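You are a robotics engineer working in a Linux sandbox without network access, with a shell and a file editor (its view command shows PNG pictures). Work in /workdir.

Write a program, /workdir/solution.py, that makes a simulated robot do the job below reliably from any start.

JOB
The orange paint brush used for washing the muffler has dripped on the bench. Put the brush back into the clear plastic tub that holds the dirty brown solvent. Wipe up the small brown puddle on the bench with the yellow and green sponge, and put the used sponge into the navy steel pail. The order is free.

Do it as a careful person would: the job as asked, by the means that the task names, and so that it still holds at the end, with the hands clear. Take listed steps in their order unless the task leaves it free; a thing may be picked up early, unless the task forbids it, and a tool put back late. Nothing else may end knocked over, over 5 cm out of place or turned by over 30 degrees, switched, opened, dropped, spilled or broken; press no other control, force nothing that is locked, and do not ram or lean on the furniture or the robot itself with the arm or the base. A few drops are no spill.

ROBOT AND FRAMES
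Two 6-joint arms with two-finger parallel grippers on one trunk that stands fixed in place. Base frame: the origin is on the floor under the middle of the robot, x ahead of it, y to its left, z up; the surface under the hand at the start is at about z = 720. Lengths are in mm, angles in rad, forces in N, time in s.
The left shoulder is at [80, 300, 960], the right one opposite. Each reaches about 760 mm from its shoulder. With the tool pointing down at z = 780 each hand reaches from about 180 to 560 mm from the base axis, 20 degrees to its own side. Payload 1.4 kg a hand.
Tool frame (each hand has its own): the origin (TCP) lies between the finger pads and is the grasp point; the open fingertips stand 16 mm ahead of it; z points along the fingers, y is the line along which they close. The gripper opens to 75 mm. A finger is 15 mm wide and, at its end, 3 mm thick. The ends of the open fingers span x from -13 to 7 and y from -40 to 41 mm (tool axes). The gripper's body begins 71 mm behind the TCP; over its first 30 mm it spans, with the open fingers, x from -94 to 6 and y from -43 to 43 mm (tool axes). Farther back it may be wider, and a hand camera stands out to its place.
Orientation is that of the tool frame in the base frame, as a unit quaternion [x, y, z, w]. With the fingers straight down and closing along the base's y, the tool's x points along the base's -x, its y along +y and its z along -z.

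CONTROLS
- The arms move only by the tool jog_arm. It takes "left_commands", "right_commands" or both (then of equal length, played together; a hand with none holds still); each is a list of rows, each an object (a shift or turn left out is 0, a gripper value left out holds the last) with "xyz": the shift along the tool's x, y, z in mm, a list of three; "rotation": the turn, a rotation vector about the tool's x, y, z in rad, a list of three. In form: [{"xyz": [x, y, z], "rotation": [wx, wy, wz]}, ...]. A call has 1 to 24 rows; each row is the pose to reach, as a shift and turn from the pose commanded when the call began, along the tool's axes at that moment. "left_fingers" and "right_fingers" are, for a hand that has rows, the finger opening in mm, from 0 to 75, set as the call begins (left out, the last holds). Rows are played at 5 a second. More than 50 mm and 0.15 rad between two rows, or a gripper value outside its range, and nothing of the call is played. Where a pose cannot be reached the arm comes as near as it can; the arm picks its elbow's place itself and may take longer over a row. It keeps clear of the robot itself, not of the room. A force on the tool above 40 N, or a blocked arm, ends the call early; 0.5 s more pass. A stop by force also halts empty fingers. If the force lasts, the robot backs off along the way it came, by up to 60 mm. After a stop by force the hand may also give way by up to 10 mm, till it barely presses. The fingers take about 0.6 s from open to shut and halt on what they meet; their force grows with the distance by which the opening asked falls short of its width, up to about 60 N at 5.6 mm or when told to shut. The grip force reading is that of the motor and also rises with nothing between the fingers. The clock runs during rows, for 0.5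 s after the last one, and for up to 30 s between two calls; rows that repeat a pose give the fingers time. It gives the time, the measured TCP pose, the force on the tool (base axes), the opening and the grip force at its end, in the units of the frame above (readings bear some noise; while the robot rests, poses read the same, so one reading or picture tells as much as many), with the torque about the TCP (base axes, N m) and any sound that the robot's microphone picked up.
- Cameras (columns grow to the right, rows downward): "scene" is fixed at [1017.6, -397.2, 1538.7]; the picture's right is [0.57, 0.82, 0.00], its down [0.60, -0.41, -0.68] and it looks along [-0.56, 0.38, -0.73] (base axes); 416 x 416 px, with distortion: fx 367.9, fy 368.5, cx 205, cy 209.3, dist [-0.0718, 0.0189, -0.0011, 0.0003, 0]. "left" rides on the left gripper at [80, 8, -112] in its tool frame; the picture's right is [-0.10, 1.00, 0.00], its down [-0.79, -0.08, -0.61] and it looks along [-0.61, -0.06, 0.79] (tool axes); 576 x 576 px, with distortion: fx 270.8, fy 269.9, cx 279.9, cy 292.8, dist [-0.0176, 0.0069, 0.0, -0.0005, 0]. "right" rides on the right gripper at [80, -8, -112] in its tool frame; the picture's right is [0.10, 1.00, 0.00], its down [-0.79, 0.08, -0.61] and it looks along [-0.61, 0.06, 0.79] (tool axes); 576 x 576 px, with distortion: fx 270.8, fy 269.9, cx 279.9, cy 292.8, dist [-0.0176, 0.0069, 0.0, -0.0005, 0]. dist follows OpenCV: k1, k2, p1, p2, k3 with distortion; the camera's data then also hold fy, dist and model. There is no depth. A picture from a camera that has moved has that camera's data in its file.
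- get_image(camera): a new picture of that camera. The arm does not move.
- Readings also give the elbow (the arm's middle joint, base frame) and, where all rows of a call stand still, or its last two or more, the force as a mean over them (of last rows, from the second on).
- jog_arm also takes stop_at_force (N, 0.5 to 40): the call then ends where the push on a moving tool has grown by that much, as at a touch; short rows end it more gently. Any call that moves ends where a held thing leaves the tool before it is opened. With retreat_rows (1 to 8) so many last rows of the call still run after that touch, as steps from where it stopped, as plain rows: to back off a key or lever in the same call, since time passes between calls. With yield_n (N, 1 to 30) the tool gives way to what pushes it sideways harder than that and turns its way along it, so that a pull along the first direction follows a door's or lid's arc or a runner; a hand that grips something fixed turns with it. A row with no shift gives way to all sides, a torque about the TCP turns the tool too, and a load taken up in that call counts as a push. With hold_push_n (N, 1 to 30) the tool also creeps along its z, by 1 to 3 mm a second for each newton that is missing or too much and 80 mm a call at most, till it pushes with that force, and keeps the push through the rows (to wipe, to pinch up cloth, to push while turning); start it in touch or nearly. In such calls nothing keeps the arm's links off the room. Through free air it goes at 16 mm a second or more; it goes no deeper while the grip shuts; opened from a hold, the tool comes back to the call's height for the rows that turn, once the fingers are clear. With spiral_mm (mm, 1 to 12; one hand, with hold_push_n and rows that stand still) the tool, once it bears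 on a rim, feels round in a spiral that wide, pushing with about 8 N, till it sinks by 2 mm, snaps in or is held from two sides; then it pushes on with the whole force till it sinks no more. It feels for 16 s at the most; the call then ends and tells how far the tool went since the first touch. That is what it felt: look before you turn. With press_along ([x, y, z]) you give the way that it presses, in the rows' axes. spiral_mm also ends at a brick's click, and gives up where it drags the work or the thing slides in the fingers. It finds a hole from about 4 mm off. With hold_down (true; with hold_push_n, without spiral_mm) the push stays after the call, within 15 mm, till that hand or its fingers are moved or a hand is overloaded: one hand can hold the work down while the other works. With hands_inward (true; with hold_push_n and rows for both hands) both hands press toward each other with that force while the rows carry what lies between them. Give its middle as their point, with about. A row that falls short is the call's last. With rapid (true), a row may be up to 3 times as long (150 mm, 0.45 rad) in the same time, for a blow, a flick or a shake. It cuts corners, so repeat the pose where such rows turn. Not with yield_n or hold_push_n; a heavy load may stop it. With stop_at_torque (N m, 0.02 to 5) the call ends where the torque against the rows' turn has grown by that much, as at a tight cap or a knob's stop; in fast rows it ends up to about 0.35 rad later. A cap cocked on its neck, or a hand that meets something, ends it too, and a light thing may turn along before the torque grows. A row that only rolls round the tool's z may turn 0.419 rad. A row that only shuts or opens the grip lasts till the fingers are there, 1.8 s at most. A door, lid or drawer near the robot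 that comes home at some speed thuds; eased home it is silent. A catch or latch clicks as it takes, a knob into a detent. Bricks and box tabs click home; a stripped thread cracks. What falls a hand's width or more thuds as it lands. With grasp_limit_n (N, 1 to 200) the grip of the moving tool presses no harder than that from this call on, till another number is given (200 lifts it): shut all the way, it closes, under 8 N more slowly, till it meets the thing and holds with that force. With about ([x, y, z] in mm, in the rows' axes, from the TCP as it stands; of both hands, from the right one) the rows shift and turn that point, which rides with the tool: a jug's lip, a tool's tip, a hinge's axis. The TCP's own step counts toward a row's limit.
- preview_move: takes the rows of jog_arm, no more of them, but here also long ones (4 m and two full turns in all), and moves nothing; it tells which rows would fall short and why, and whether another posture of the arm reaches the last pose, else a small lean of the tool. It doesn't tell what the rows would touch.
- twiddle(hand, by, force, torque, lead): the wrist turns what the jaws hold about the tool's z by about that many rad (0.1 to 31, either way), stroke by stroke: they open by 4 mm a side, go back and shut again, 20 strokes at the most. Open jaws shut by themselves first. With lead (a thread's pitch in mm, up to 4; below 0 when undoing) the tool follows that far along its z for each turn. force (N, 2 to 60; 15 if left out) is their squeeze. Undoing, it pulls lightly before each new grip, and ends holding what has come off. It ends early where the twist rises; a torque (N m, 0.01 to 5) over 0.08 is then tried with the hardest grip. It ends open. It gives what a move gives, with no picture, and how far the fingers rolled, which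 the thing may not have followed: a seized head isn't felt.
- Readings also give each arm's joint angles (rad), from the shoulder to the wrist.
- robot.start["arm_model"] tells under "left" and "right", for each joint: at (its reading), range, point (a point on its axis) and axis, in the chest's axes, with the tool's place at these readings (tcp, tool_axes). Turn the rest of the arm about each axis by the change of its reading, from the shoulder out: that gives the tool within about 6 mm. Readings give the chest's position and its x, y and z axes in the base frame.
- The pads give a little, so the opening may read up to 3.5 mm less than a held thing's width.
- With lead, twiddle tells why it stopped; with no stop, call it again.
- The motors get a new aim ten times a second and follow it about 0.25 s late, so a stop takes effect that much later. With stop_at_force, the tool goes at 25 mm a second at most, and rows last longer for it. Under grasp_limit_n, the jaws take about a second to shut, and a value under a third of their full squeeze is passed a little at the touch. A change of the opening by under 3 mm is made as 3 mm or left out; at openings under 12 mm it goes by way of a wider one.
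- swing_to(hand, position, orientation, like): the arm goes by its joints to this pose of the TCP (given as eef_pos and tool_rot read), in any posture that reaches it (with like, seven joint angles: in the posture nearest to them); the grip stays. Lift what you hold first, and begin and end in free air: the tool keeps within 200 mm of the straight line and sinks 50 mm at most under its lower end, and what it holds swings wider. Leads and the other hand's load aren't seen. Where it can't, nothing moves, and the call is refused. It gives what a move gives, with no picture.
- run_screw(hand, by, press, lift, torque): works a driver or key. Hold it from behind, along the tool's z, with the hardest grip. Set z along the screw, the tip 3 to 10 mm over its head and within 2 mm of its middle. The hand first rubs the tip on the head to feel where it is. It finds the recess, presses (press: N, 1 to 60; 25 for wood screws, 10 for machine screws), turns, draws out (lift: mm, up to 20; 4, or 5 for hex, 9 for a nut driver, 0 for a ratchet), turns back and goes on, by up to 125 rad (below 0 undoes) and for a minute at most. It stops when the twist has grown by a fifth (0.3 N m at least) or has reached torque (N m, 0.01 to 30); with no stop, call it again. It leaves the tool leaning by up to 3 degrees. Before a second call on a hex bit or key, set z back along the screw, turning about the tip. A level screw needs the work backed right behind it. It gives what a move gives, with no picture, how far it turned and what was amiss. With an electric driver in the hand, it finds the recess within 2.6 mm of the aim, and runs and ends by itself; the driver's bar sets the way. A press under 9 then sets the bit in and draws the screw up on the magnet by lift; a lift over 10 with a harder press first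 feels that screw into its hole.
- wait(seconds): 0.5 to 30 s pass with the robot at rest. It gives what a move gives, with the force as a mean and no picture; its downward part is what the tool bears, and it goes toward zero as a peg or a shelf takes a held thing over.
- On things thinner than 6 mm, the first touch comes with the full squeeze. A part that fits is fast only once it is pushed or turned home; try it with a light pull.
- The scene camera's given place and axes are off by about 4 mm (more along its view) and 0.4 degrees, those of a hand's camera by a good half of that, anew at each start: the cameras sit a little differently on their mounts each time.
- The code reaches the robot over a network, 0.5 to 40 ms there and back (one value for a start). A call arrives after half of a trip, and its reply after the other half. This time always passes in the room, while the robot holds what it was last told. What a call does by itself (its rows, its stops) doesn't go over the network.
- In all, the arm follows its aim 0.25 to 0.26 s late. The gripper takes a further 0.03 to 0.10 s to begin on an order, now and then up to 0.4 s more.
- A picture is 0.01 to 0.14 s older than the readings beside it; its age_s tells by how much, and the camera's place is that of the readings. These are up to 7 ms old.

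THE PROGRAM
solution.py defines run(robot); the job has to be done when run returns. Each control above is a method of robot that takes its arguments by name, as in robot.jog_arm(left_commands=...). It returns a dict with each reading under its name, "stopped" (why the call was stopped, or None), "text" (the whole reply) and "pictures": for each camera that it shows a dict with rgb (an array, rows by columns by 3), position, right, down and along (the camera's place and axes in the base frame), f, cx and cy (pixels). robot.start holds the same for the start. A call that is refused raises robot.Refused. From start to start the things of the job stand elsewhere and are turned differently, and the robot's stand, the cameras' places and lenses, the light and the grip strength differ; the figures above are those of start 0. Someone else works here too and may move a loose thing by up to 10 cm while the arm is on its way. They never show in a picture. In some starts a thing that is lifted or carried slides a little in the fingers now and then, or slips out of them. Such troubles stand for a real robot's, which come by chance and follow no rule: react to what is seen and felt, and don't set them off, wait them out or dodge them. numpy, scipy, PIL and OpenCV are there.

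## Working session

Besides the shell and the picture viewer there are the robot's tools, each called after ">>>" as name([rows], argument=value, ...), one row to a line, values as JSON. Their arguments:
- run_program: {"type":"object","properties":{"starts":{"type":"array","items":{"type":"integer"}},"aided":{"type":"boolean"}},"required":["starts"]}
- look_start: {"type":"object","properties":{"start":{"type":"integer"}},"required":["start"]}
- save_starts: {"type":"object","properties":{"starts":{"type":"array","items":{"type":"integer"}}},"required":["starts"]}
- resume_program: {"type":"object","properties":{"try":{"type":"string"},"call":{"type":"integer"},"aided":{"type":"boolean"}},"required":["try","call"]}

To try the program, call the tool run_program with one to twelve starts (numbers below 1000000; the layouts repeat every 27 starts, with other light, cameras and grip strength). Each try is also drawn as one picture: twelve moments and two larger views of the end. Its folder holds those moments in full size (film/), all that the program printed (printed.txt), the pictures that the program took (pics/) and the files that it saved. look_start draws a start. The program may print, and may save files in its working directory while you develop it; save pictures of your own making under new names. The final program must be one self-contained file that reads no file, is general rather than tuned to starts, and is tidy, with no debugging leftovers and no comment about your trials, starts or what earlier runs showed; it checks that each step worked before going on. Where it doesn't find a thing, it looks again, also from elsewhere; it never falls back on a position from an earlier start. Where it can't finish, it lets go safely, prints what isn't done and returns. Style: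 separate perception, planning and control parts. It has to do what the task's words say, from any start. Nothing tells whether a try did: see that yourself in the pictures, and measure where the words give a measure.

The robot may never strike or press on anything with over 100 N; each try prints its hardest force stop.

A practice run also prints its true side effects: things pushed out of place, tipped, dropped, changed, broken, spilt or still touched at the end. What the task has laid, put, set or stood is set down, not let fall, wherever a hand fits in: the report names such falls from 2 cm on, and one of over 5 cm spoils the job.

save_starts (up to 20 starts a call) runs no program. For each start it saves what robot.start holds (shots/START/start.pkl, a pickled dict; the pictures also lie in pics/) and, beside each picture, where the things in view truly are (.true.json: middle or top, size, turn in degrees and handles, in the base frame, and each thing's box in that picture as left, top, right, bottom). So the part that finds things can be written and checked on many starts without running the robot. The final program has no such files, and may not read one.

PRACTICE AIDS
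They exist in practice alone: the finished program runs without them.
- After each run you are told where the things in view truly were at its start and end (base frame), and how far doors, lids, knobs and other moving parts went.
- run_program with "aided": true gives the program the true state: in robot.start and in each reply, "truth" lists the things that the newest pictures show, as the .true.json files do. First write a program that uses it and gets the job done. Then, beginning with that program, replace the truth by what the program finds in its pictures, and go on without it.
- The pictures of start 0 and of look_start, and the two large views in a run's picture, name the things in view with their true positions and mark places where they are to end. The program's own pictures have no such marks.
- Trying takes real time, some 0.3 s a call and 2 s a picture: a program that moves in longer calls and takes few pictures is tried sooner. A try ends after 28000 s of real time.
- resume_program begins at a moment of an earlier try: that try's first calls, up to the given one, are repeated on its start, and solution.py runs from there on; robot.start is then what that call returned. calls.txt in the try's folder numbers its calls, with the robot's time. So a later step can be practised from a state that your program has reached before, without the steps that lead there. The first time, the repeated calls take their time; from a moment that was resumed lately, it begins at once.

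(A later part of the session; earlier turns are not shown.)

```bash
cd /workdir && cat src/c_*.py
```

```text
# ======================================================================================
# Perception: finding the things by their colours and outlines
# ======================================================================================

class Colours:
    """How much redder, bluer and lighter than the bench each pixel is, on a log scale."""

    def __init__(self, view):
        levels = np.log(blur(view.rgb, 0.7) + 6.0)
        middle = Sheet((370.0, 800.0, -350.0, 270.0), 8.0).points(BENCH)
        seen = view.sees(middle)
        bench = view.sample(levels, middle)[seen] if seen.sum() > 200 else levels[view.open > 0]
        plain = np.median(bench - bench[:, 1:2], axis=0)
        near_plain = np.abs(bench - bench[:, 1:2] - plain).sum(axis=1) < 0.15
        levels = levels - np.median(bench[near_plain] if near_plain.any() else bench, axis=0)
        self.red, self.blue = levels[..., 0] - levels[..., 1], levels[..., 2] - levels[..., 1]
        self.light = levels.mean(axis=2)


def filled(mask, gap):
    """The mask with narrow gaps and all holes closed."""
    mask = cv2.morphologyEx(mask.astype(np.uint8), cv2.MORPH_CLOSE, np.ones((gap, gap), np.uint8))
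    outlines = cv2.findContours(mask, cv2.RETR_EXTERNAL, cv2.CHAIN_APPROX_SIMPLE)[0]
    return cv2.drawContours(np.zeros_like(mask), [line for line in outlines if cv2.contourArea(line) > 12], -1, 1, -1)


def hull_outline(corners, eye, count=72):
    """Points along the outline that a convex body shows to an eye."""
    along = corners.mean(axis=0) - eye
    across = np.linalg.svd(along[None])[2][1:]
    flat = (corners - eye) @ across.T / np.maximum((corners - eye) @ along, 1.0)[:, None]
    order = cv2.convexHull((flat * 1e5).astype(np.float32), returnPoints=False).ravel()
    order = np.r_[order, order[0]]
    run = np.r_[0, np.cumsum(np.linalg.norm(np.diff(flat[order], axis=0), axis=1))]
    spots = np.linspace(0, run[-1], count, endpoint=False)
    return np.array([np.interp(spots, run, corners[order, axis]) for axis in range(3)]).T


def rounded_box(length, width, low, high, corner):
    x, y = length / 2, width / 2
    ring = [(sx * a, sy * b) for sx in (1, -1) for sy in (1, -1) for a, b in ((x, y - corner), (x - corner, y))]
    return np.array([(a, b, z) for a, b in ring for z in (low, high)])


class Model:
    """A thing's look. Its frame's origin rests at the height rest; turns are the ways that its patch may lie."""

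    name, size, corners, rest, turns = "", None, None, BENCH, (0.0, math.pi / 2)
    least_seen = 0.68

    def outline(self, eye):
        return hull_outline(self.corners, eye)

    @staticmethod
    def edged(mask, colours):
        """The mask on whose edge the outline is to lie."""
        return mask

    def support(self, view, frame, outline):
        """How well the model's colour fills its outline."""
        inner = np.vstack([outline * share + outline.mean(axis=0) * (1 - share) for share in (0.4, 0.8)])
        seen = view.sees(inner)
        filling = view.sample(painted(view, self)[0], inner[None])[0] > 0
        return min(1.0, 0.25 + (np.sum(filling & seen) + 0.5) / (np.sum(seen) + 1.0))


class Sponge(Model):
    name = "sponge"

    def __init__(self, order=(0, 1, 2)):
        self.size = SPONGE_SIZE[list(order)]
        self.rest = BENCH + self.size[2] / 2
        self.corners = rounded_box(*self.size[:2], -self.size[2] / 2, self.size[2] / 2, 2.0)

    @staticmethod
    def paint(colours):
        green = (colours.red < -0.13) & (colours.blue < -0.08)
        yellow = (colours.red < 0.3) & (colours.blue < -0.3) & (colours.light > -0.2)
        shaded = (colours.red < 0.06) & (colours.blue < -0.4) & (colours.light > -0.9)
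        return filled(green | yellow | shaded, 3)


class Tub(Model):
    """The clear tub shows by as much of the solvent as is seen through its opening."""

    name, size, least_seen = "tub", TUB_SIZE, 0.55
    SURFACE, MOUTH = np.array([74.0, 43.0]), np.array([81.0, 49.5])
    corners = rounded_box(*2 * SURFACE, SOLVENT_LEVEL - 1.0, SOLVENT_LEVEL, 2.0)

    @staticmethod
    def paint(colours):
        brown = blur(1.5 * colours.red - 2.0 * colours.blue - 0.6 * colours.light, 0.8) > 0.6
        return filled(brown & (colours.blue < -0.08) & (colours.red < 0.42) & (colours.red > -0.05)
                      & (colours.light < -0.1), 5)

    def outline(self, eye):
        parts = []
        levels = (self.SURFACE, SOLVENT_LEVEL), (self.MOUTH, TUB_SIZE[2] - 2.0)
        for (halves, height), (other, other_height) in (levels, levels[::-1]):
            ring = hull_outline(rounded_box(*2 * halves, height, height, 2.0), np.array([0.0, 0.0, 1000.0]))
            crossing = ring + (eye - ring) * (other_height - height) / max(eye[2] - height, 1.0)
            parts.append(ring[np.all(np.abs(crossing[:, :2]) < other, axis=1)])
        return np.vstack(parts)


class Pail(Model):
    """The navy pail is placed by its yellow rim."""

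    name, size, turns = "pail", np.array([2 * PAIL_RADIUS, 2 * PAIL_RADIUS, PAIL_HEIGHT]), (0.0,)
    least_seen = 0.33
    RING = np.array([(math.cos(angle), math.sin(angle), 0.0) for angle in np.arange(60) * math.pi / 30])
    corners = np.vstack([RING * PAIL_RADIUS, RING * PAIL_RADIUS + UP * PAIL_HEIGHT])

    @staticmethod
    def paint(colours):
        red, blue = blur(colours.red, 1.0), blur(colours.blue, 1.0)
        navy = (blue > 0.15) & (np.abs(red) < 0.2) & (colours.light < -0.3) | (colours.light < -1.25) & (blue > 0.03)
        return filled(cv2.morphologyEx(navy.astype(np.uint8), cv2.MORPH_OPEN, np.ones((3, 3), np.uint8)), 11)

    @staticmethod
    def edged(mask, colours):
        rim = (colours.blue < -0.1) & (colours.red > -0.02) & (colours.red < 0.35) & (colours.light > -0.5)
        return rim.astype(np.uint8) & cv2.dilate(mask, np.ones((25, 25), np.uint8))

    def outline(self, eye):
        middle = self.RING * (PAIL_RADIUS + 0.6) + UP * (PAIL_HEIGHT - 1.3)
        across = np.cross(np.cross(UP, self.RING), middle - eye)
        across *= RIM_BEAD / np.linalg.norm(across, axis=1)[:, None]
        return np.vstack([middle + across, middle - across])


class Brush(Model):
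    """The brush shows by its orange handle. Its x axis points to the bristles; it lies flat or on its edge."""

    name, turns = "brush", (0.0, math.pi)
    STATIONS = np.linspace(-92.0, 18.0, 28)
    HALF_WIDTHS = np.interp(STATIONS, (-94, -86, -72, -58, -40, -20, -5, 2, 10, 18),
                            (2.5, 7.5, 11.0, 11.5, 10.0, 7.3, 7.0, 9.0, 13.5, 14.5))

    def __init__(self, order=(0, 1, 2)):
        self.order = list(order)
        self.size = BRUSH_SIZE[self.order]
        self.rest = BENCH + self.size[2] / 2
        self.corners = box_corners((-94, -11, -4), (20, 11, 4))[:, self.order]

    @staticmethod
    def paint(colours):
        return filled((colours.red > 0.3) & (colours.blue < -0.12) & (colours.light > 0.0), 3)

    def outline(self, eye):
        _, beside, above = eye[self.order]
        normal = np.array([-above, beside])
        halves = np.c_[self.HALF_WIDTHS, np.minimum(self.HALF_WIDTHS, 5.5)]
        edge = halves ** 2 * normal / np.linalg.norm(halves * normal, axis=1)[:, None]
        ends = [(x, share * width, 0.0) for x, width in ((-94.0, 1.5), (20.5, 8.0)) for share in np.linspace(-1, 1, 6)]
        return np.vstack([np.c_[self.STATIONS, edge], np.c_[self.STATIONS, -edge], ends])[:, self.order]

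    def support(self, view, frame, outline):
        """The pale ferrule and bristles must lie at the handle's broad end."""
        head = apply(frame, np.array([(x, y, 3.0) for x in range(28, 70, 6) for y in (-6, 0, 6)])[:, self.order])
        seen = view.sees(head)
        pale = view.sample(colours_of(view).light, head[None])[0] > 0.15
        return super().support(view, frame, outline) * (0.6 + 0.4 * (np.sum(pale & seen) + 0.7) / (np.sum(seen) + 1.0))


MODELS = {"pail": [Pail()], "tub": [Tub()], "brush": [Brush(), Brush((0, 2, 1))],
          "sponge": [Sponge(), Sponge((0, 2, 1)), Sponge((1, 2, 0))]}
STAINED = 0.07
ON_BENCH = np.array([60.0, 60.0, 0.01, 1e-4, 1e-4, 1.0])
ANYHOW = np.array([60.0, 60.0, 30.0, 0.05, 0.3, 1.0])
IN_HAND = np.array([12.0, 3.0, 3.0, 0.03, 0.25, 0.06])


class Sighting:
    """Where a thing was seen: agree is the share of its visible outline that fits, seen the share in view."""

    def __init__(self, model, frame, agree=1.0, seen=1.0, error=3.0):
        self.model, self.frame, self.agree, self.seen, self.error = model, frame, agree, seen, error

    @property
    def place(self):
        return self.frame[:3, 3]

    @property
    def size(self):
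        return self.model.size

    @property
    def merit(self):
        return self.agree * self.seen ** 0.3

    @property
    def sound(self):
        return self.agree > 0.76 and self.seen > self.model.least_seen and self.error < 9.0

    @property
    def firm(self):
        """Whether the sighting is good enough to overrule an earlier one; an unusual posture needs a close look."""
        if self.model is not MODELS[self.model.name][0]:
            return self.error < 3.5
        return self.error < 5.0 or self.agree > 0.95

    @property
    def on_bench(self):
        return abs(self.place[2] - self.model.rest) < 8.0

    @property
    def corners(self):
        """The corners of the whole thing."""
        if self.model.name == "pail":
            return apply(self.frame, Pail.corners)
        lift = UP * self.size[2] / 2 if self.model.name == "tub" else 0.0
        return apply(self.frame, box_corners(-self.size / 2, self.size / 2) + lift)

    def turn_to(self, other):
        """The least rotation vector that brings the thing's length in line with the other sighting."""
        here, there = self.frame[:3, 0], other.frame[:3, 0]
        if self.model.name == "pail":
            return np.zeros(3)
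        if self.model.name != "brush" and here @ there < 0:
            there = -there
        axis = np.cross(here, there)
        return axis * math.atan2(np.linalg.norm(axis), here @ there) / (np.linalg.norm(axis) + 1e-12)

    def apart(self, other):
        """The greatest distance by which the two sightings differ."""
        return float(np.linalg.norm(self.place - other.place) + np.linalg.norm(self.turn_to(other)) * self.size[0] / 2)

    def motion_to(self, other):
        """The motion that takes the thing from this sighting to the other."""
        return twist(np.r_[other.place, self.turn_to(other)]) @ pose(-self.place)


def colours_of(view):
    if view.colours is None:
        view.colours = Colours(view)
    return view.colours


def painted(view, model):
    """The model's colour mask in a view, and each pixel's signed distance from the mask's edge."""
    if model.name not in view.masks:
        mask = model.paint(colours_of(view))
        edged = model.edged(mask, view.colours)
        outside, inside = (cv2.distanceTransform(part, cv2.DIST_L2, 5) for part in (1 - edged, edged))
        view.masks[model.name] = mask, blur(np.minimum(np.where(edged, 1.0 - inside, outside), 200.0), 0.6)
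    return view.masks[model.name]


def behind_pail(eye, points, pail):
    """Whether the pail's wall stands between the eye and the points."""
    if pail is None:
        return np.zeros(len(points), bool)
    rise = np.clip((BENCH + PAIL_HEIGHT - points[:, 2:]) / np.maximum(eye[2] - points[:, 2:], 1.0), 0, 1)
    start, way = points[:, :2] - pail.place[:2], (eye - points)[:, :2] * rise
    share = np.clip(-np.sum(start * way, axis=1) / (np.sum(way * way, axis=1) + 1e-6), 0, 1)
    nearest = np.linalg.norm(start + way * share[:, None], axis=1)
    within = np.maximum(np.linalg.norm(start, axis=1), np.linalg.norm(start + way, axis=1)) < PAIL_RADIUS - 8.0
    return (nearest < PAIL_RADIUS + 5.0) & ~within


def fit_outline(model, views, start, spread, pail=None):
    """Moves the model from start, as far as spread allows, till its outline lies on its colour's edge."""
    frame = start
    nudges = np.diag([1.0, 1.0, 1.0, 0.01, 0.01, 0.01])
    for tolerance in (25.0, 20.0, 15.0, 10.0, 7.0, 5.0, 3.5, 2.5, 2.0, 2.0):
        normal, gradient = np.diag(spread ** -2.0), difference(start, frame) * spread ** -2.0
        frames = [frame] + [frame @ twist(nudge) for nudge in nudges]
        fits, shares = [], []
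        for view in views:
            local = model.outline(apply(inverse(frame), view.position))
            if len(local) < 20:
                continue
            points = np.array([apply(each, local) for each in frames])
            seen = view.sees(points[0]) & ~behind_pail(view.position, points[0], pail)
            if seen.sum() < 8:
                continue
            pixel = np.linalg.norm(points[0, seen] - view.position, axis=1) / view.focal
            gaps = view.sample(painted(view, model)[1], points[:, seen]) * pixel
            slopes = (gaps[1:] - gaps[0]).T / nudges.diagonal()
            weight = 1 / ((1.5 + 2.5 * pixel) ** 2 * (1 + (gaps[0] / (tolerance + 0.5 * pixel)) ** 2) ** 2)
            normal = normal + slopes.T @ (slopes * weight[:, None])
            gradient = gradient + slopes.T @ (gaps[0] * weight)
            allowed = 1.5 + 1.2 * pixel + 0.012 * model.size[1]
            fits.append(np.mean(1 / (1 + (gaps[0] / allowed) ** 4)) * model.support(view, frame, points[0]))
            shares.append(seen.mean())
        if not fits:
            return None
        step = -np.linalg.solve(normal, gradient)
        frame = frame @ twist(step / max(1.0, np.linalg.norm(step[:3]) / 25.0, np.linalg.norm(step[3:]) / 0.35))
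        if tolerance == 5.0 and max(fits) < 0.25:
            return None
    error = math.sqrt(np.trace(np.linalg.inv(normal)[:3, :3])) + 0.8 * min(
        float(view.footprint(frame[:3, 3])) for view in views)
    return Sighting(model, frame, float(np.average(fits, weights=shares)), max(shares), error)


def guesses(model, view, lift=0.0):
    """First poses for the model: one for each patch of its colour and each way that it may be turned."""
    _, labels, facts, _ = cv2.connectedComponentsWithStats(painted(view, model)[0] * view.open)
    middle = model.corners.mean(axis=0)
    patches = []
    for label in np.argsort(-facts[1:, cv2.CC_STAT_AREA])[:10] + 1:
        pixels = np.argwhere(labels == label)[:, ::-1]
        points = view.land(view.rays(pixels[::len(pixels) // 300 + 1]), model.rest + middle[2] + lift)[:, :2]
        centre = np.median(points, axis=0)
        if not (WORK_AREA[0] - 50 < centre[0] < WORK_AREA[1] and WORK_AREA[2] - 50 < centre[1] < WORK_AREA[3]):
            continue
        centre = points[np.linalg.norm(points - centre, axis=1) < 250.0].mean(axis=0)
        expected = view.project(model.corners - middle + np.r_[centre, model.rest + middle[2] + lift])
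        share = len(pixels) / (cv2.contourArea(cv2.convexHull(expected.astype(np.float32))) + 1.0)
        if 0.2 < share < 3.0:
            _, sides, angle = cv2.minAreaRect(points.astype(np.float32))
            patches.append((centre, math.radians(angle) + (math.pi / 2 if sides[0] < sides[1] else 0.0)))
    return [flat_pose(*centre, yaw + extra, model.rest + lift) @ pose((-middle[0], 0, 0))
            for centre, yaw in patches[:3] for extra in model.turns]


def best_sighting(sightings):
    sound = (each for each in sightings if each is not None and each.sound)
    return max(sound, key=lambda each: each.merit, default=None)


def find_on_bench(name, view, last=None, pail=None):
    """The thing as it rests on the bench in this view, or None."""
    found = None
    for model in MODELS[name]:
        starts = guesses(model, view)
        if last is not None:
            starts.append(flat_pose(*last.place[:2], yaw_of(last.frame), model.rest))
        best = best_sighting(fit_outline(model, [view], start, ON_BENCH, pail) for start in starts)
        if best is not None and (found is None or best.agree > found.agree + 0.1):
            found = best
        if found is not None and found.agree > 0.85:
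            break
    return found


def find_near(view, expected, spread, pail=None):
    """The thing close to where it is expected, even if much of it is hidden, or None."""
    found = fit_outline(expected.model, [view], expected.frame, spread, pail)
    if found is not None and found.agree > 0.7 and found.seen > 0.15 and found.error < 9.0:
        return found if np.linalg.norm(found.place - expected.place) < 20.0 else None
    return None


def find_anyhow(name, views, starts=()):
    """The thing in any place and slant, from several views at once, or None."""
    for model in MODELS[name]:
        guessed = [start for view in views[:2] for lift in (0.0, 45.0) for start in guesses(model, view, lift)]
        found = best_sighting(fit_outline(model, views, start, ANYHOW) for start in [*starts, *guessed])
        if found is not None:
            return found
    return None


def brush_in_tub(brush, tub):
    """Whether the brush's middle lies within the tub and one of its ends reaches far down into it."""
    handle, middle, bristles = apply(inverse(tub.frame) @ brush.frame, [(-75.0, 0, 0), (0, 0, 0), (75.0, 0, 0)])
    low = min(handle, bristles, key=lambda end: end[2])
    return bool(np.all(np.abs([middle[:2], low[:2]]) < TUB_SIZE[:2] / 2) and low[2] < 40.0)


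def sponge_in_pail(view, pail):
    """Whether the sponge's colours show on the pail's floor."""
    sheet = Sheet.around(pail.place, PAIL_RADIUS, 3.0)
    top = BENCH + SPONGE_SIZE[2]
    points = sheet.points(top)
    mouth = points + (view.position - points) * (BENCH + PAIL_HEIGHT - top) / (view.position[2] - top)
    shows = view.sees(points) & (view.sample(painted(view, MODELS["sponge"][0])[0], points) > 0)
    for level in (points, mouth):
        shows &= np.linalg.norm(level[..., :2] - pail.place[:2], axis=-1) < PAIL_RADIUS - 10.0
    return np.sum(shows) * sheet.cell ** 2 > 800.0


def brown_stain(views, sheet, things):
    """How much browner than the bench each cell of the sheet is in most views, and in how many it shows."""
    points, layers = sheet.points(BENCH), []
    for view in views:
        covered = cv2.dilate(painted(view, MODELS["sponge"][0])[0] * 255, np.ones((7, 7), np.uint8))
        for thing in things:
            cv2.fillConvexPoly(covered, cv2.convexHull(view.project(thing.corners).astype(np.int32)), 255)
        colours = colours_of(view)
        usable = (view.sees(points) & (view.footprint(points) < 4.5) & (view.sample(colours.light, points) < 0.45)
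                  & (view.sample(cv2.dilate(covered, np.ones((7, 7), np.uint8)), points) == 0))
        brown = -view.sample(colours.blue, points) * (np.abs(view.sample(colours.red, points) - 0.03) < 0.14)
        layers.append(np.where(usable, masked_blur(brown, usable, 2.0 / sheet.cell), np.nan))
    layers = np.sort(layers, axis=0)
    counts = np.sum(~np.isnan(layers), axis=0)
    middle = np.take_along_axis(layers, np.maximum([(counts - 1) // 2, counts // 2], 0), axis=0)
    return np.nan_to_num(middle.mean(axis=0)), counts


def find_puddle(views, things, bench):
    """Points all over the largest brown patch on the bench, or None."""
    sheet = Sheet(cell=2.0)
    brown, counts = brown_stain(views, sheet, things)
    on_bench = bench.margin(sheet.points(BENCH).reshape(-1, 3)).reshape(brown.shape) > -5.0
    mask = cv2.morphologyEx(((brown > STAINED) & (counts >= 2) & on_bench).astype(np.uint8),
                            cv2.MORPH_OPEN, np.ones((4, 4), np.uint8))
    count, labels = cv2.connectedComponents(filled(mask, 5))
    patches = [sheet.to_bench(np.argwhere(labels == label)[:, ::-1]) for label in range(1, count)]
    patches = [patch for patch in patches
               if len(patch) * sheet.cell ** 2 > 1200.0 and np.ptp(patch, axis=0).max() < 220.0]
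    return max(patches, key=len, default=None)


def puddle_remains(views, things, puddle):
    """Points all over what is left of the puddle, or None if too little of its place is in view."""
    sheet = Sheet.around(puddle.mean(axis=0), 120.0, 2.0)
    brown, counts = brown_stain(views, sheet, things)
    place = np.zeros(brown.shape, np.uint8)
    place[tuple(np.clip(np.round(sheet.to_cells(puddle)).astype(int), 0, len(brown) - 1).T[::-1])] = 1
    if np.mean(counts[place > 0] > 0) < 0.8:
        return None
    stained = (brown > STAINED) & (counts > 0) & (cv2.dilate(place, np.ones((21, 21), np.uint8)) > 0)
    stained = cv2.morphologyEx(stained.astype(np.uint8), cv2.MORPH_OPEN, np.ones((4, 4), np.uint8))
    return sheet.to_bench(np.argwhere(stained)[:, ::-1])


class BenchOutline:
    """The part of the bench top that the pictures prove: the hull of the marks that lie in its plane."""

    def __init__(self, calibration):
        marks = [np.array([[420.0, 0.0], [440.0, 20.0], [440.0, -20.0]])]
        for a, b, rays_a, rays_b in calibration.pairs:
            first, second = calibration.views[a], calibration.views[b]
            here, there = first.land(rays_a, BENCH)[:, :2], second.land(rays_b, BENCH)[:, :2]
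            if np.linalg.norm(first.position - second.position) > 60.0:
                marks.append(here[np.linalg.norm(here - there, axis=1) < 2.5])
        self.sides = ConvexHull(np.vstack(marks)).equations

    def margin(self, points):
        """How far points lie inside the outline."""
        return -np.max(points[:, :2] @ self.sides[:, :2].T + self.sides[:, 2], axis=1)
```

```bash
cd /workdir && cat src/d_*.py src/f_*.py
```

```text
# ======================================================================================
# Planning: the shapes of the hand and of the things, and routes clear of them
# ======================================================================================

SAG = 10.0


def box_balls(low, high, spacing=15.0):
    """Points all over a box, as balls (x, y, z, radius) without radius."""
    counts = np.ceil((np.array(high) - low) / spacing).astype(int) + 1
    points = np.array(list(itertools.product(*map(np.linspace, low, high, counts))))
    return np.c_[points, np.zeros(len(points))]


def rod_balls(start, end, radius, count):
    shares = np.linspace(0, 1, count)[:, None]
    return np.append(start, radius) * (1 - shares) + np.append(end, radius) * shares


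def moved(frame, balls):
    return np.column_stack([apply(frame, balls[:, :3]), balls[:, 3]])


@functools.lru_cache(maxsize=None)
def finger_balls(opening):
    edges = []
    for side in (1, -1):
        corners = finger_corners(side, opening)
        tips, roots = (np.vstack([end, (end[:2] + end[2:]) / 2]) for end in (corners[:4], corners[4:]))
        edges += [rod_balls(tip, root, 0.0, 9) for tip, root in zip(tips, roots)]
    return np.vstack(edges)


@functools.lru_cache(maxsize=None)
def palm_balls(hand):
    """The gripper's body with its camera on a stalk."""
    return np.vstack([box_balls((-94, -46, -101), (6, 46, -66), 20.0),
                      rod_balls((-44, 0, -100), (-44, 0, -190), 31.0, 6),
                      rod_balls((-10, 0, -114), (70, 8 * SIDE[hand], -114), 7.0, 10),
                      [(82, 8 * SIDE[hand], -114, 17.0)]])


class HandShape:
    """A hand's fingers, its body and what it holds, as balls in the tool's axes."""

    def __init__(self, hand, opening, held=None):
        self.hand, self.fingers, self.body = hand, finger_balls(round(opening)), palm_balls(hand)
        self.load = np.zeros((0, 4))
        if held is not None:
            self.load = moved(held.frame, box_balls(-held.size / 2, held.size / 2, 20.0))

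    def limbs(self, joints):
        """The balls of the hand's body and of the arm, in the base frame."""
        places, tool = arm_chain(self.hand, joints)
        return np.vstack([moved(tool, self.body), rod_balls(places[1], places[2], 40.0, 8),
                          rod_balls(places[2], places[3], 38.0, 3), np.append(places[4], 42.0)])

    def tips(self, tool):
        return moved(tool, np.vstack([self.fingers, self.load]))

    def whole(self, joints):
        return np.vstack([self.limbs(joints), self.tips(tool_pose(self.hand, joints))])

    def room(self, tool, obstacles, spare=7.0):
        """The clearance at a pose, where fingers and load may touch the bench; negative if it is out of reach."""
        joints = reach(self.hand, tool, spare=spare)
        if joints is None:
            return -math.inf
        return min(clearance(self.limbs(joints), obstacles + [Floor()]) - 4.0, clearance(self.tips(tool), obstacles))


def rectangle_distance(offsets, halves):
    """The signed distance of points from a box about the origin, in any number of dimensions."""
    beyond = np.abs(offsets) - halves
    return np.linalg.norm(np.maximum(beyond, 0), axis=1) + np.minimum(beyond.max(axis=1), 0)


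class Obstacle:
    """Something with a signed distance; berth is the clearance that routes like to keep from it."""

    berth = 25.0


class Floor(Obstacle):
    """The bench top."""

    berth = 40.0

    @staticmethod
    def distance(points):
        return points[:, 2] - BENCH


class Block(Obstacle):
    def __init__(self, middle, size):
        self.into, self.halves = inverse(middle), np.array(size) / 2

    def distance(self, points):
        return rectangle_distance(apply(self.into, points), self.halves)


class Drum(Obstacle):
    """The pail taken as solid, or with hollow, its wall alone."""

    berth = 35.0

    def __init__(self, frame, hollow=False):
        self.middle = frame[:2, 3]
        self.radius, self.half = (PAIL_RADIUS - 1.0, RIM_BEAD) if hollow else (0.0, PAIL_RADIUS + 2.0)

    def beside(self, points):
        return np.abs(np.linalg.norm(points[:, :2] - self.middle, axis=1) - self.radius) - self.half

    def distance(self, points):
        beside, above = self.beside(points), points[:, 2] - BENCH - PAIL_HEIGHT
        return np.hypot(np.maximum(beside, 0), np.maximum(above, 0)) + np.minimum(np.maximum(beside, above), 0)

    def headroom(self, balls, margin):
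        """How far balls can sink straight down before one comes within the margin of the rim."""
        depth = (balls[:, 3] + margin) ** 2 - np.maximum(self.beside(balls), 0) ** 2
        over = depth > 0
        return float(np.min(balls[over, 2] - BENCH - PAIL_HEIGHT - np.sqrt(depth[over]), initial=math.inf))


class Basin(Obstacle):
    """The tub's sloping wall."""

    def __init__(self, frame):
        self.into = inverse(frame)

    def distance(self, points):
        local = apply(self.into, points)
        inset = 3.0 + 6.0 * np.clip(1 - local[:, 2] / TUB_SIZE[2], 0, 1)
        across = rectangle_distance(local[:, :2], TUB_SIZE[:2] / 2) + inset
        return rectangle_distance(np.column_stack([across, local[:, 2]]), (3.0, TUB_SIZE[2]))


class Cluster(Obstacle):
    """Balls, such as those of the other arm."""

    def __init__(self, balls):
        self.balls = balls[balls[:, 3] > 10.0] + (0, 0, 0, 25.0)

    def distance(self, points):
        return (np.linalg.norm(points[:, None] - self.balls[:, :3], axis=2) - self.balls[:, 3]).min(axis=1)


CHEST = Block(pose((0.0, 0.0, 870.0)), (220.0, 800.0, 100.0))


def clearances(balls, obstacles):
    return np.array([np.min(thing.distance(balls[:, :3]) - balls[:, 3], initial=math.inf) for thing in obstacles])


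def clearance(balls, obstacles):
    return float(np.min(clearances(balls, obstacles), initial=math.inf))


def joint_steps(start, goal, step=0.05):
    return np.linspace(start, goal, int(np.max(np.abs(goal - start) / (1, 1, 1, 1.5, 1.5, 3)) / step) + 2)


def plan_route(shape, start, goal, obstacles):
    """Joint waypoints from start to goal that keep the arm clear, or None."""
    def room(joints):
        return clearances(shape.whole(joints) - (0.0, 0.0, SAG, 0.0), obstacles)

    def free(chain, needed):
        steps = [joints for a, b in zip(chain, chain[1:]) for joints in joint_steps(a, b)[1:]]
        return all(np.all(room(joints) >= needed) for joints in steps[::-1])

    def raised(joints, lift, fold):
        return np.clip(joints + (0, -lift, fold, 0, 0, 0), JOINT_LOW + 0.1, JOINT_HIGH - 0.1)

    ends = np.minimum(room(start), room(goal))
    for share in (1.0, 0.5):
        needed = np.minimum(share * np.array([thing.berth for thing in obstacles]), ends - 4.0)
        if free([start, goal], needed):
            return [goal]
        for lift, fold in itertools.product((0.1, 0.2, 0.32, 0.45, 0.65, 0.9), (0.0, 0.25, -0.25, 0.5)):
            first, middle, last = (raised(joints, lift, fold) for joints in (start, (start + goal) / 2, goal))
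            for stops in ([middle], [first], [last], [first, last]):
                if free([start] + stops + [goal], needed):
                    return stops + [goal]
    return None


def split_route(shape, start, route, pail):
    """The route in stages: short ones where the hand draws near to the pail below its rim."""
    chain = [start] + route
    stages, gone, last = [[]], 0.0, shape.whole(start)
    for joints in (joints for a, b in zip(chain, chain[1:]) for joints in joint_steps(a, b, 0.03)[1:]):
        balls = shape.whole(joints)
        gone += float(np.linalg.norm(balls - last, axis=1).max())
        last = balls
        low = balls[balls[:, 2] - balls[:, 3] < BENCH + PAIL_HEIGHT + 10.0]
        if pail is not None and gone > 60.0 and np.any(Drum(pail.frame).beside(low) - low[:, 3] < 100.0):
            stages.append([])
            gone = 0.0
        stages[-1].append(joints)
    return [stage for stage in stages if stage]


# ======================================================================================
# Control: the arms and the cameras
# ======================================================================================

class Setback(Exception):
    """A step has not worked out. The job then looks again and makes a new plan."""


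class Impasse(Exception):
    """A step cannot be done, and trying again would not help."""


def read_tool(reading, hand):
    return pose(reading[hand + "_eef_pos"], Rotation.from_quat(reading[hand + "_tool_rot"]).as_matrix())


class Arm:
    """One arm. It is given true poses and turns them into the rows that its motors need."""

    MOST_ROWS = 24
    EMPTY_WIDTH, EMPTY_FORCE = 6.0, 1.2

    def __init__(self, robot, hand, calibration):
        self.robot, self.hand, self.calibration = robot, hand, calibration
        self.reading = robot.start
        self.command = read_tool(self.reading, hand)
        self.opening, self.held = FULL_OPENING, None

    @property
    def pose(self):
        return self.calibration.true_pose(self.hand, read_tool(self.reading, self.hand))

    @property
    def aim(self):
        return self.calibration.true_pose(self.hand, self.command)

    @property
    def joints(self):
        return solve_joints(self.hand, self.aim)[0]

    @property
    def width(self):
        return float(self.reading[self.hand + "_width"])

    @property
    def empty(self):
        return self.width < self.EMPTY_WIDTH or self.reading[self.hand + "_grip_force"] < self.EMPTY_FORCE

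    @property
    def shape(self):
        return HandShape(self.hand, max(self.width, self.opening), self.held)

    @property
    def load(self):
        """The held thing in the base frame."""
        return Sighting(self.held.model, self.pose @ self.held.frame)

    @property
    def balls(self):
        return self.shape.whole(solve_joints(self.hand, self.pose)[0])

    def play(self, poses, **options):
        """Goes through closely spaced poses."""
        goals = [self.calibration.read_pose(self.hand, tool) for tool in poses]
        for start in range(0, len(goals), self.MOST_ROWS):
            part = goals[start:start + self.MOST_ROWS]
            steps = [difference(self.command, goal) for goal in part]
            rows = [{"xyz": step[:3].tolist(), "rotation": step[3:].tolist()} for step in steps]
            self.reading = self.robot.jog_arm(**{self.hand + "_commands": rows}, **options)
            stopped = self.reading["stopped"]
            self.command = read_tool(self.reading, self.hand) if stopped else part[-1]
            if stopped or self.held is not None and self.empty:
                raise Setback(f"the {self.hand} arm stopped: {stopped or 'its fingers are empty'}")

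    def slide(self, *goals, step=16.0):
        """Goes in straight lines through the goals."""
        poses, last = [], self.aim
        for goal in goals:
            way = difference(last, goal)
            count = int(max(np.linalg.norm(way[:3]) / step, np.linalg.norm(way[3:]) / (step * 0.004))) + 1
            poses += [between(last, goal, share) for share in np.linspace(0, 1, count + 1)[1:]]
            last = goal
        self.play(poses + [last])

    def nudge(self, shift, step=16.0):
        self.slide(shifted(self.aim, shift), step=step)

    def swing(self, waypoints):
        """Goes through joint waypoints, more gently with a load."""
        step = 32.0 if self.held is None else 22.0
        chain = [self.joints] + list(waypoints)
        fine = [tool_pose(self.hand, joints) for a, b in zip(chain, chain[1:]) for joints in joint_steps(a, b, 0.006)]
        poses = [self.aim]
        for tool, following in zip(fine, fine[1:]):
            way = difference(poses[-1], following)
            if np.linalg.norm(way[:3]) > step or np.linalg.norm(way[3:]) > step * 0.004:
                poses.append(tool)
        self.play(poses[1:] + [fine[-1]] * 2)

    def miss(self, goal):
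        return goal[:3, 3] - self.pose[:3, 3]

    def follow(self, goal, press=0.0):
        """Goes on to a goal, aiming beyond it by as much as the soft joints are trailing."""
        self.slide(shifted(goal, np.clip(self.miss(self.aim), -8.0, 8.0) - UP * press), step=8.0)

    def haul(self, goal, tolerance, step=10.0):
        """Goes level to a goal against friction, and makes up for what that has held the hand back."""
        way = self.miss(goal) * LEVEL
        self.slide(shifted(goal, UP * (self.aim[2, 3] - goal[2, 3])), step=step)
        short = self.miss(goal) @ way / np.linalg.norm(way)
        if short > 65.0:
            raise Setback(f"something holds the {self.hand} hand back")
        if short > tolerance:
            self.nudge(way * short / np.linalg.norm(way), step)

    def ease(self, goal):
        """Takes the aim level back to a goal after a haul, so that the hand does not spring on when it is lifted."""
        self.nudge((goal[:3, 3] - self.aim[:3, 3]) * LEVEL, step=8.0)

    def fingers(self, opening, force=200.0):
        self.opening = float(opening)
        self.play([self.aim] * 3, grasp_limit_n=force, **{self.hand + "_fingers": self.opening})

    def open_to(self, opening):
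        self.held = None
        if opening != self.opening:
            self.fingers(opening)

    @contextlib.contextmanager
    def lowered(self, goal, press=0.0):
        """Comes straight down to a goal, aiming press beyond it, and goes straight up again whatever happens."""
        top = self.aim[2, 3]
        try:
            self.follow(shifted(goal, UP * 15.0))
            self.follow(goal, press)
            if self.miss(goal)[2] < -12.0:
                raise Setback(f"the {self.hand} hand has met something on its way down")
            yield
        finally:
            self.nudge(UP * (top + SAG - self.aim[2, 3]), step=10.0)


class Lookout:
    """Takes pictures, places them by the calibration and keeps the scene up to date with them."""

    RECENT = 9

    def __init__(self, robot, calibration, arms, scene):
        self.robot, self.calibration, self.arms, self.scene = robot, calibration, arms, scene
        self.views = []
        for camera in ("scene",) + HANDS:
            self._place(View(camera, robot.start["pictures"][camera]), True)
        for view in self.views:
            self._study(view)

    def look(self, camera):
        view = View(camera, self.robot.get_image(camera=camera)["pictures"][camera])
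        self._place(view, camera in HANDS)
        self._study(view)
        return view

    def sights(self, name, hand):
        """Whether a thing now shows to that hand's camera or, if that has a poor view, to the fixed one."""
        found = self.look(hand).found.get(name)
        if found is not None and found.error < 5.0:
            return True
        return name in self.look("scene").found or found is not None

    def drift(self, hand):
        """The level shift from where a hand's last picture puts it to where its motors do."""
        view = [view for view in self.views if view.camera == hand][-1]
        return np.clip((self.arms[hand].pose - self._tool_of(view))[:3, 3], -10.0, 10.0) * LEVEL

    def review(self):
        """Goes over all pictures again with what the calibration has learned since."""
        self.scene.lost.update(MODELS)
        for view in self.views:
            self._study(view)

    def _tool_of(self, view):
        return view.pose @ inverse(self.calibration.camera_mount(view.camera))

    def _place(self, view, calibrate):
        if view.camera in HANDS:
            tool = view.given @ inverse(self.calibration.mounts[view.camera])
            view.joints = solve_joints(view.camera, tool)[0]
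            hide_own_hand(view, tool, self.arms[view.camera].width)
        view.pose = self.calibration.predict(view)
        for hand, arm in self.arms.items():
            if hand != view.camera:
                view.hide_balls(arm.balls)
        if calibrate:
            self.calibration.add(view)
            self.calibration.solve()
        self.views.append(view)
        for old in self.views[:-self.RECENT]:
            old.colours, old.masks = None, {}

    def _study(self, view):
        arm = self.arms.get(view.camera)
        if arm is not None and arm.held is not None:
            self._study_load(view, arm)
        view.found = {}
        things = self.scene.things
        for name in (name for name in MODELS if name not in self.scene.away):
            last, pail = things.get(name), things.get("pail") if name != "pail" else None
            found = find_on_bench(name, view, last, pail) if last is None or last.on_bench else None
            if found is None and last is not None and arm is not None:
                found = find_near(view, last, ON_BENCH, pail)
            if found is not None and self.scene.note(found):
                view.found[name] = found

    def _study_load(self, view, arm):
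        """Sees how the held thing sits in the fingers, then leaves its part of the picture aside."""
        tool = self._tool_of(view)
        load = Sighting(arm.held.model, tool @ arm.held.frame)
        if load.model.name == "brush":
            found = find_near(view, load, IN_HAND)
            if found is not None and found.apart(load) > 10.0:
                load, arm.held = found, Sighting(found.model, inverse(tool) @ found.frame)
        view.hide(load.corners, grow=8)
```

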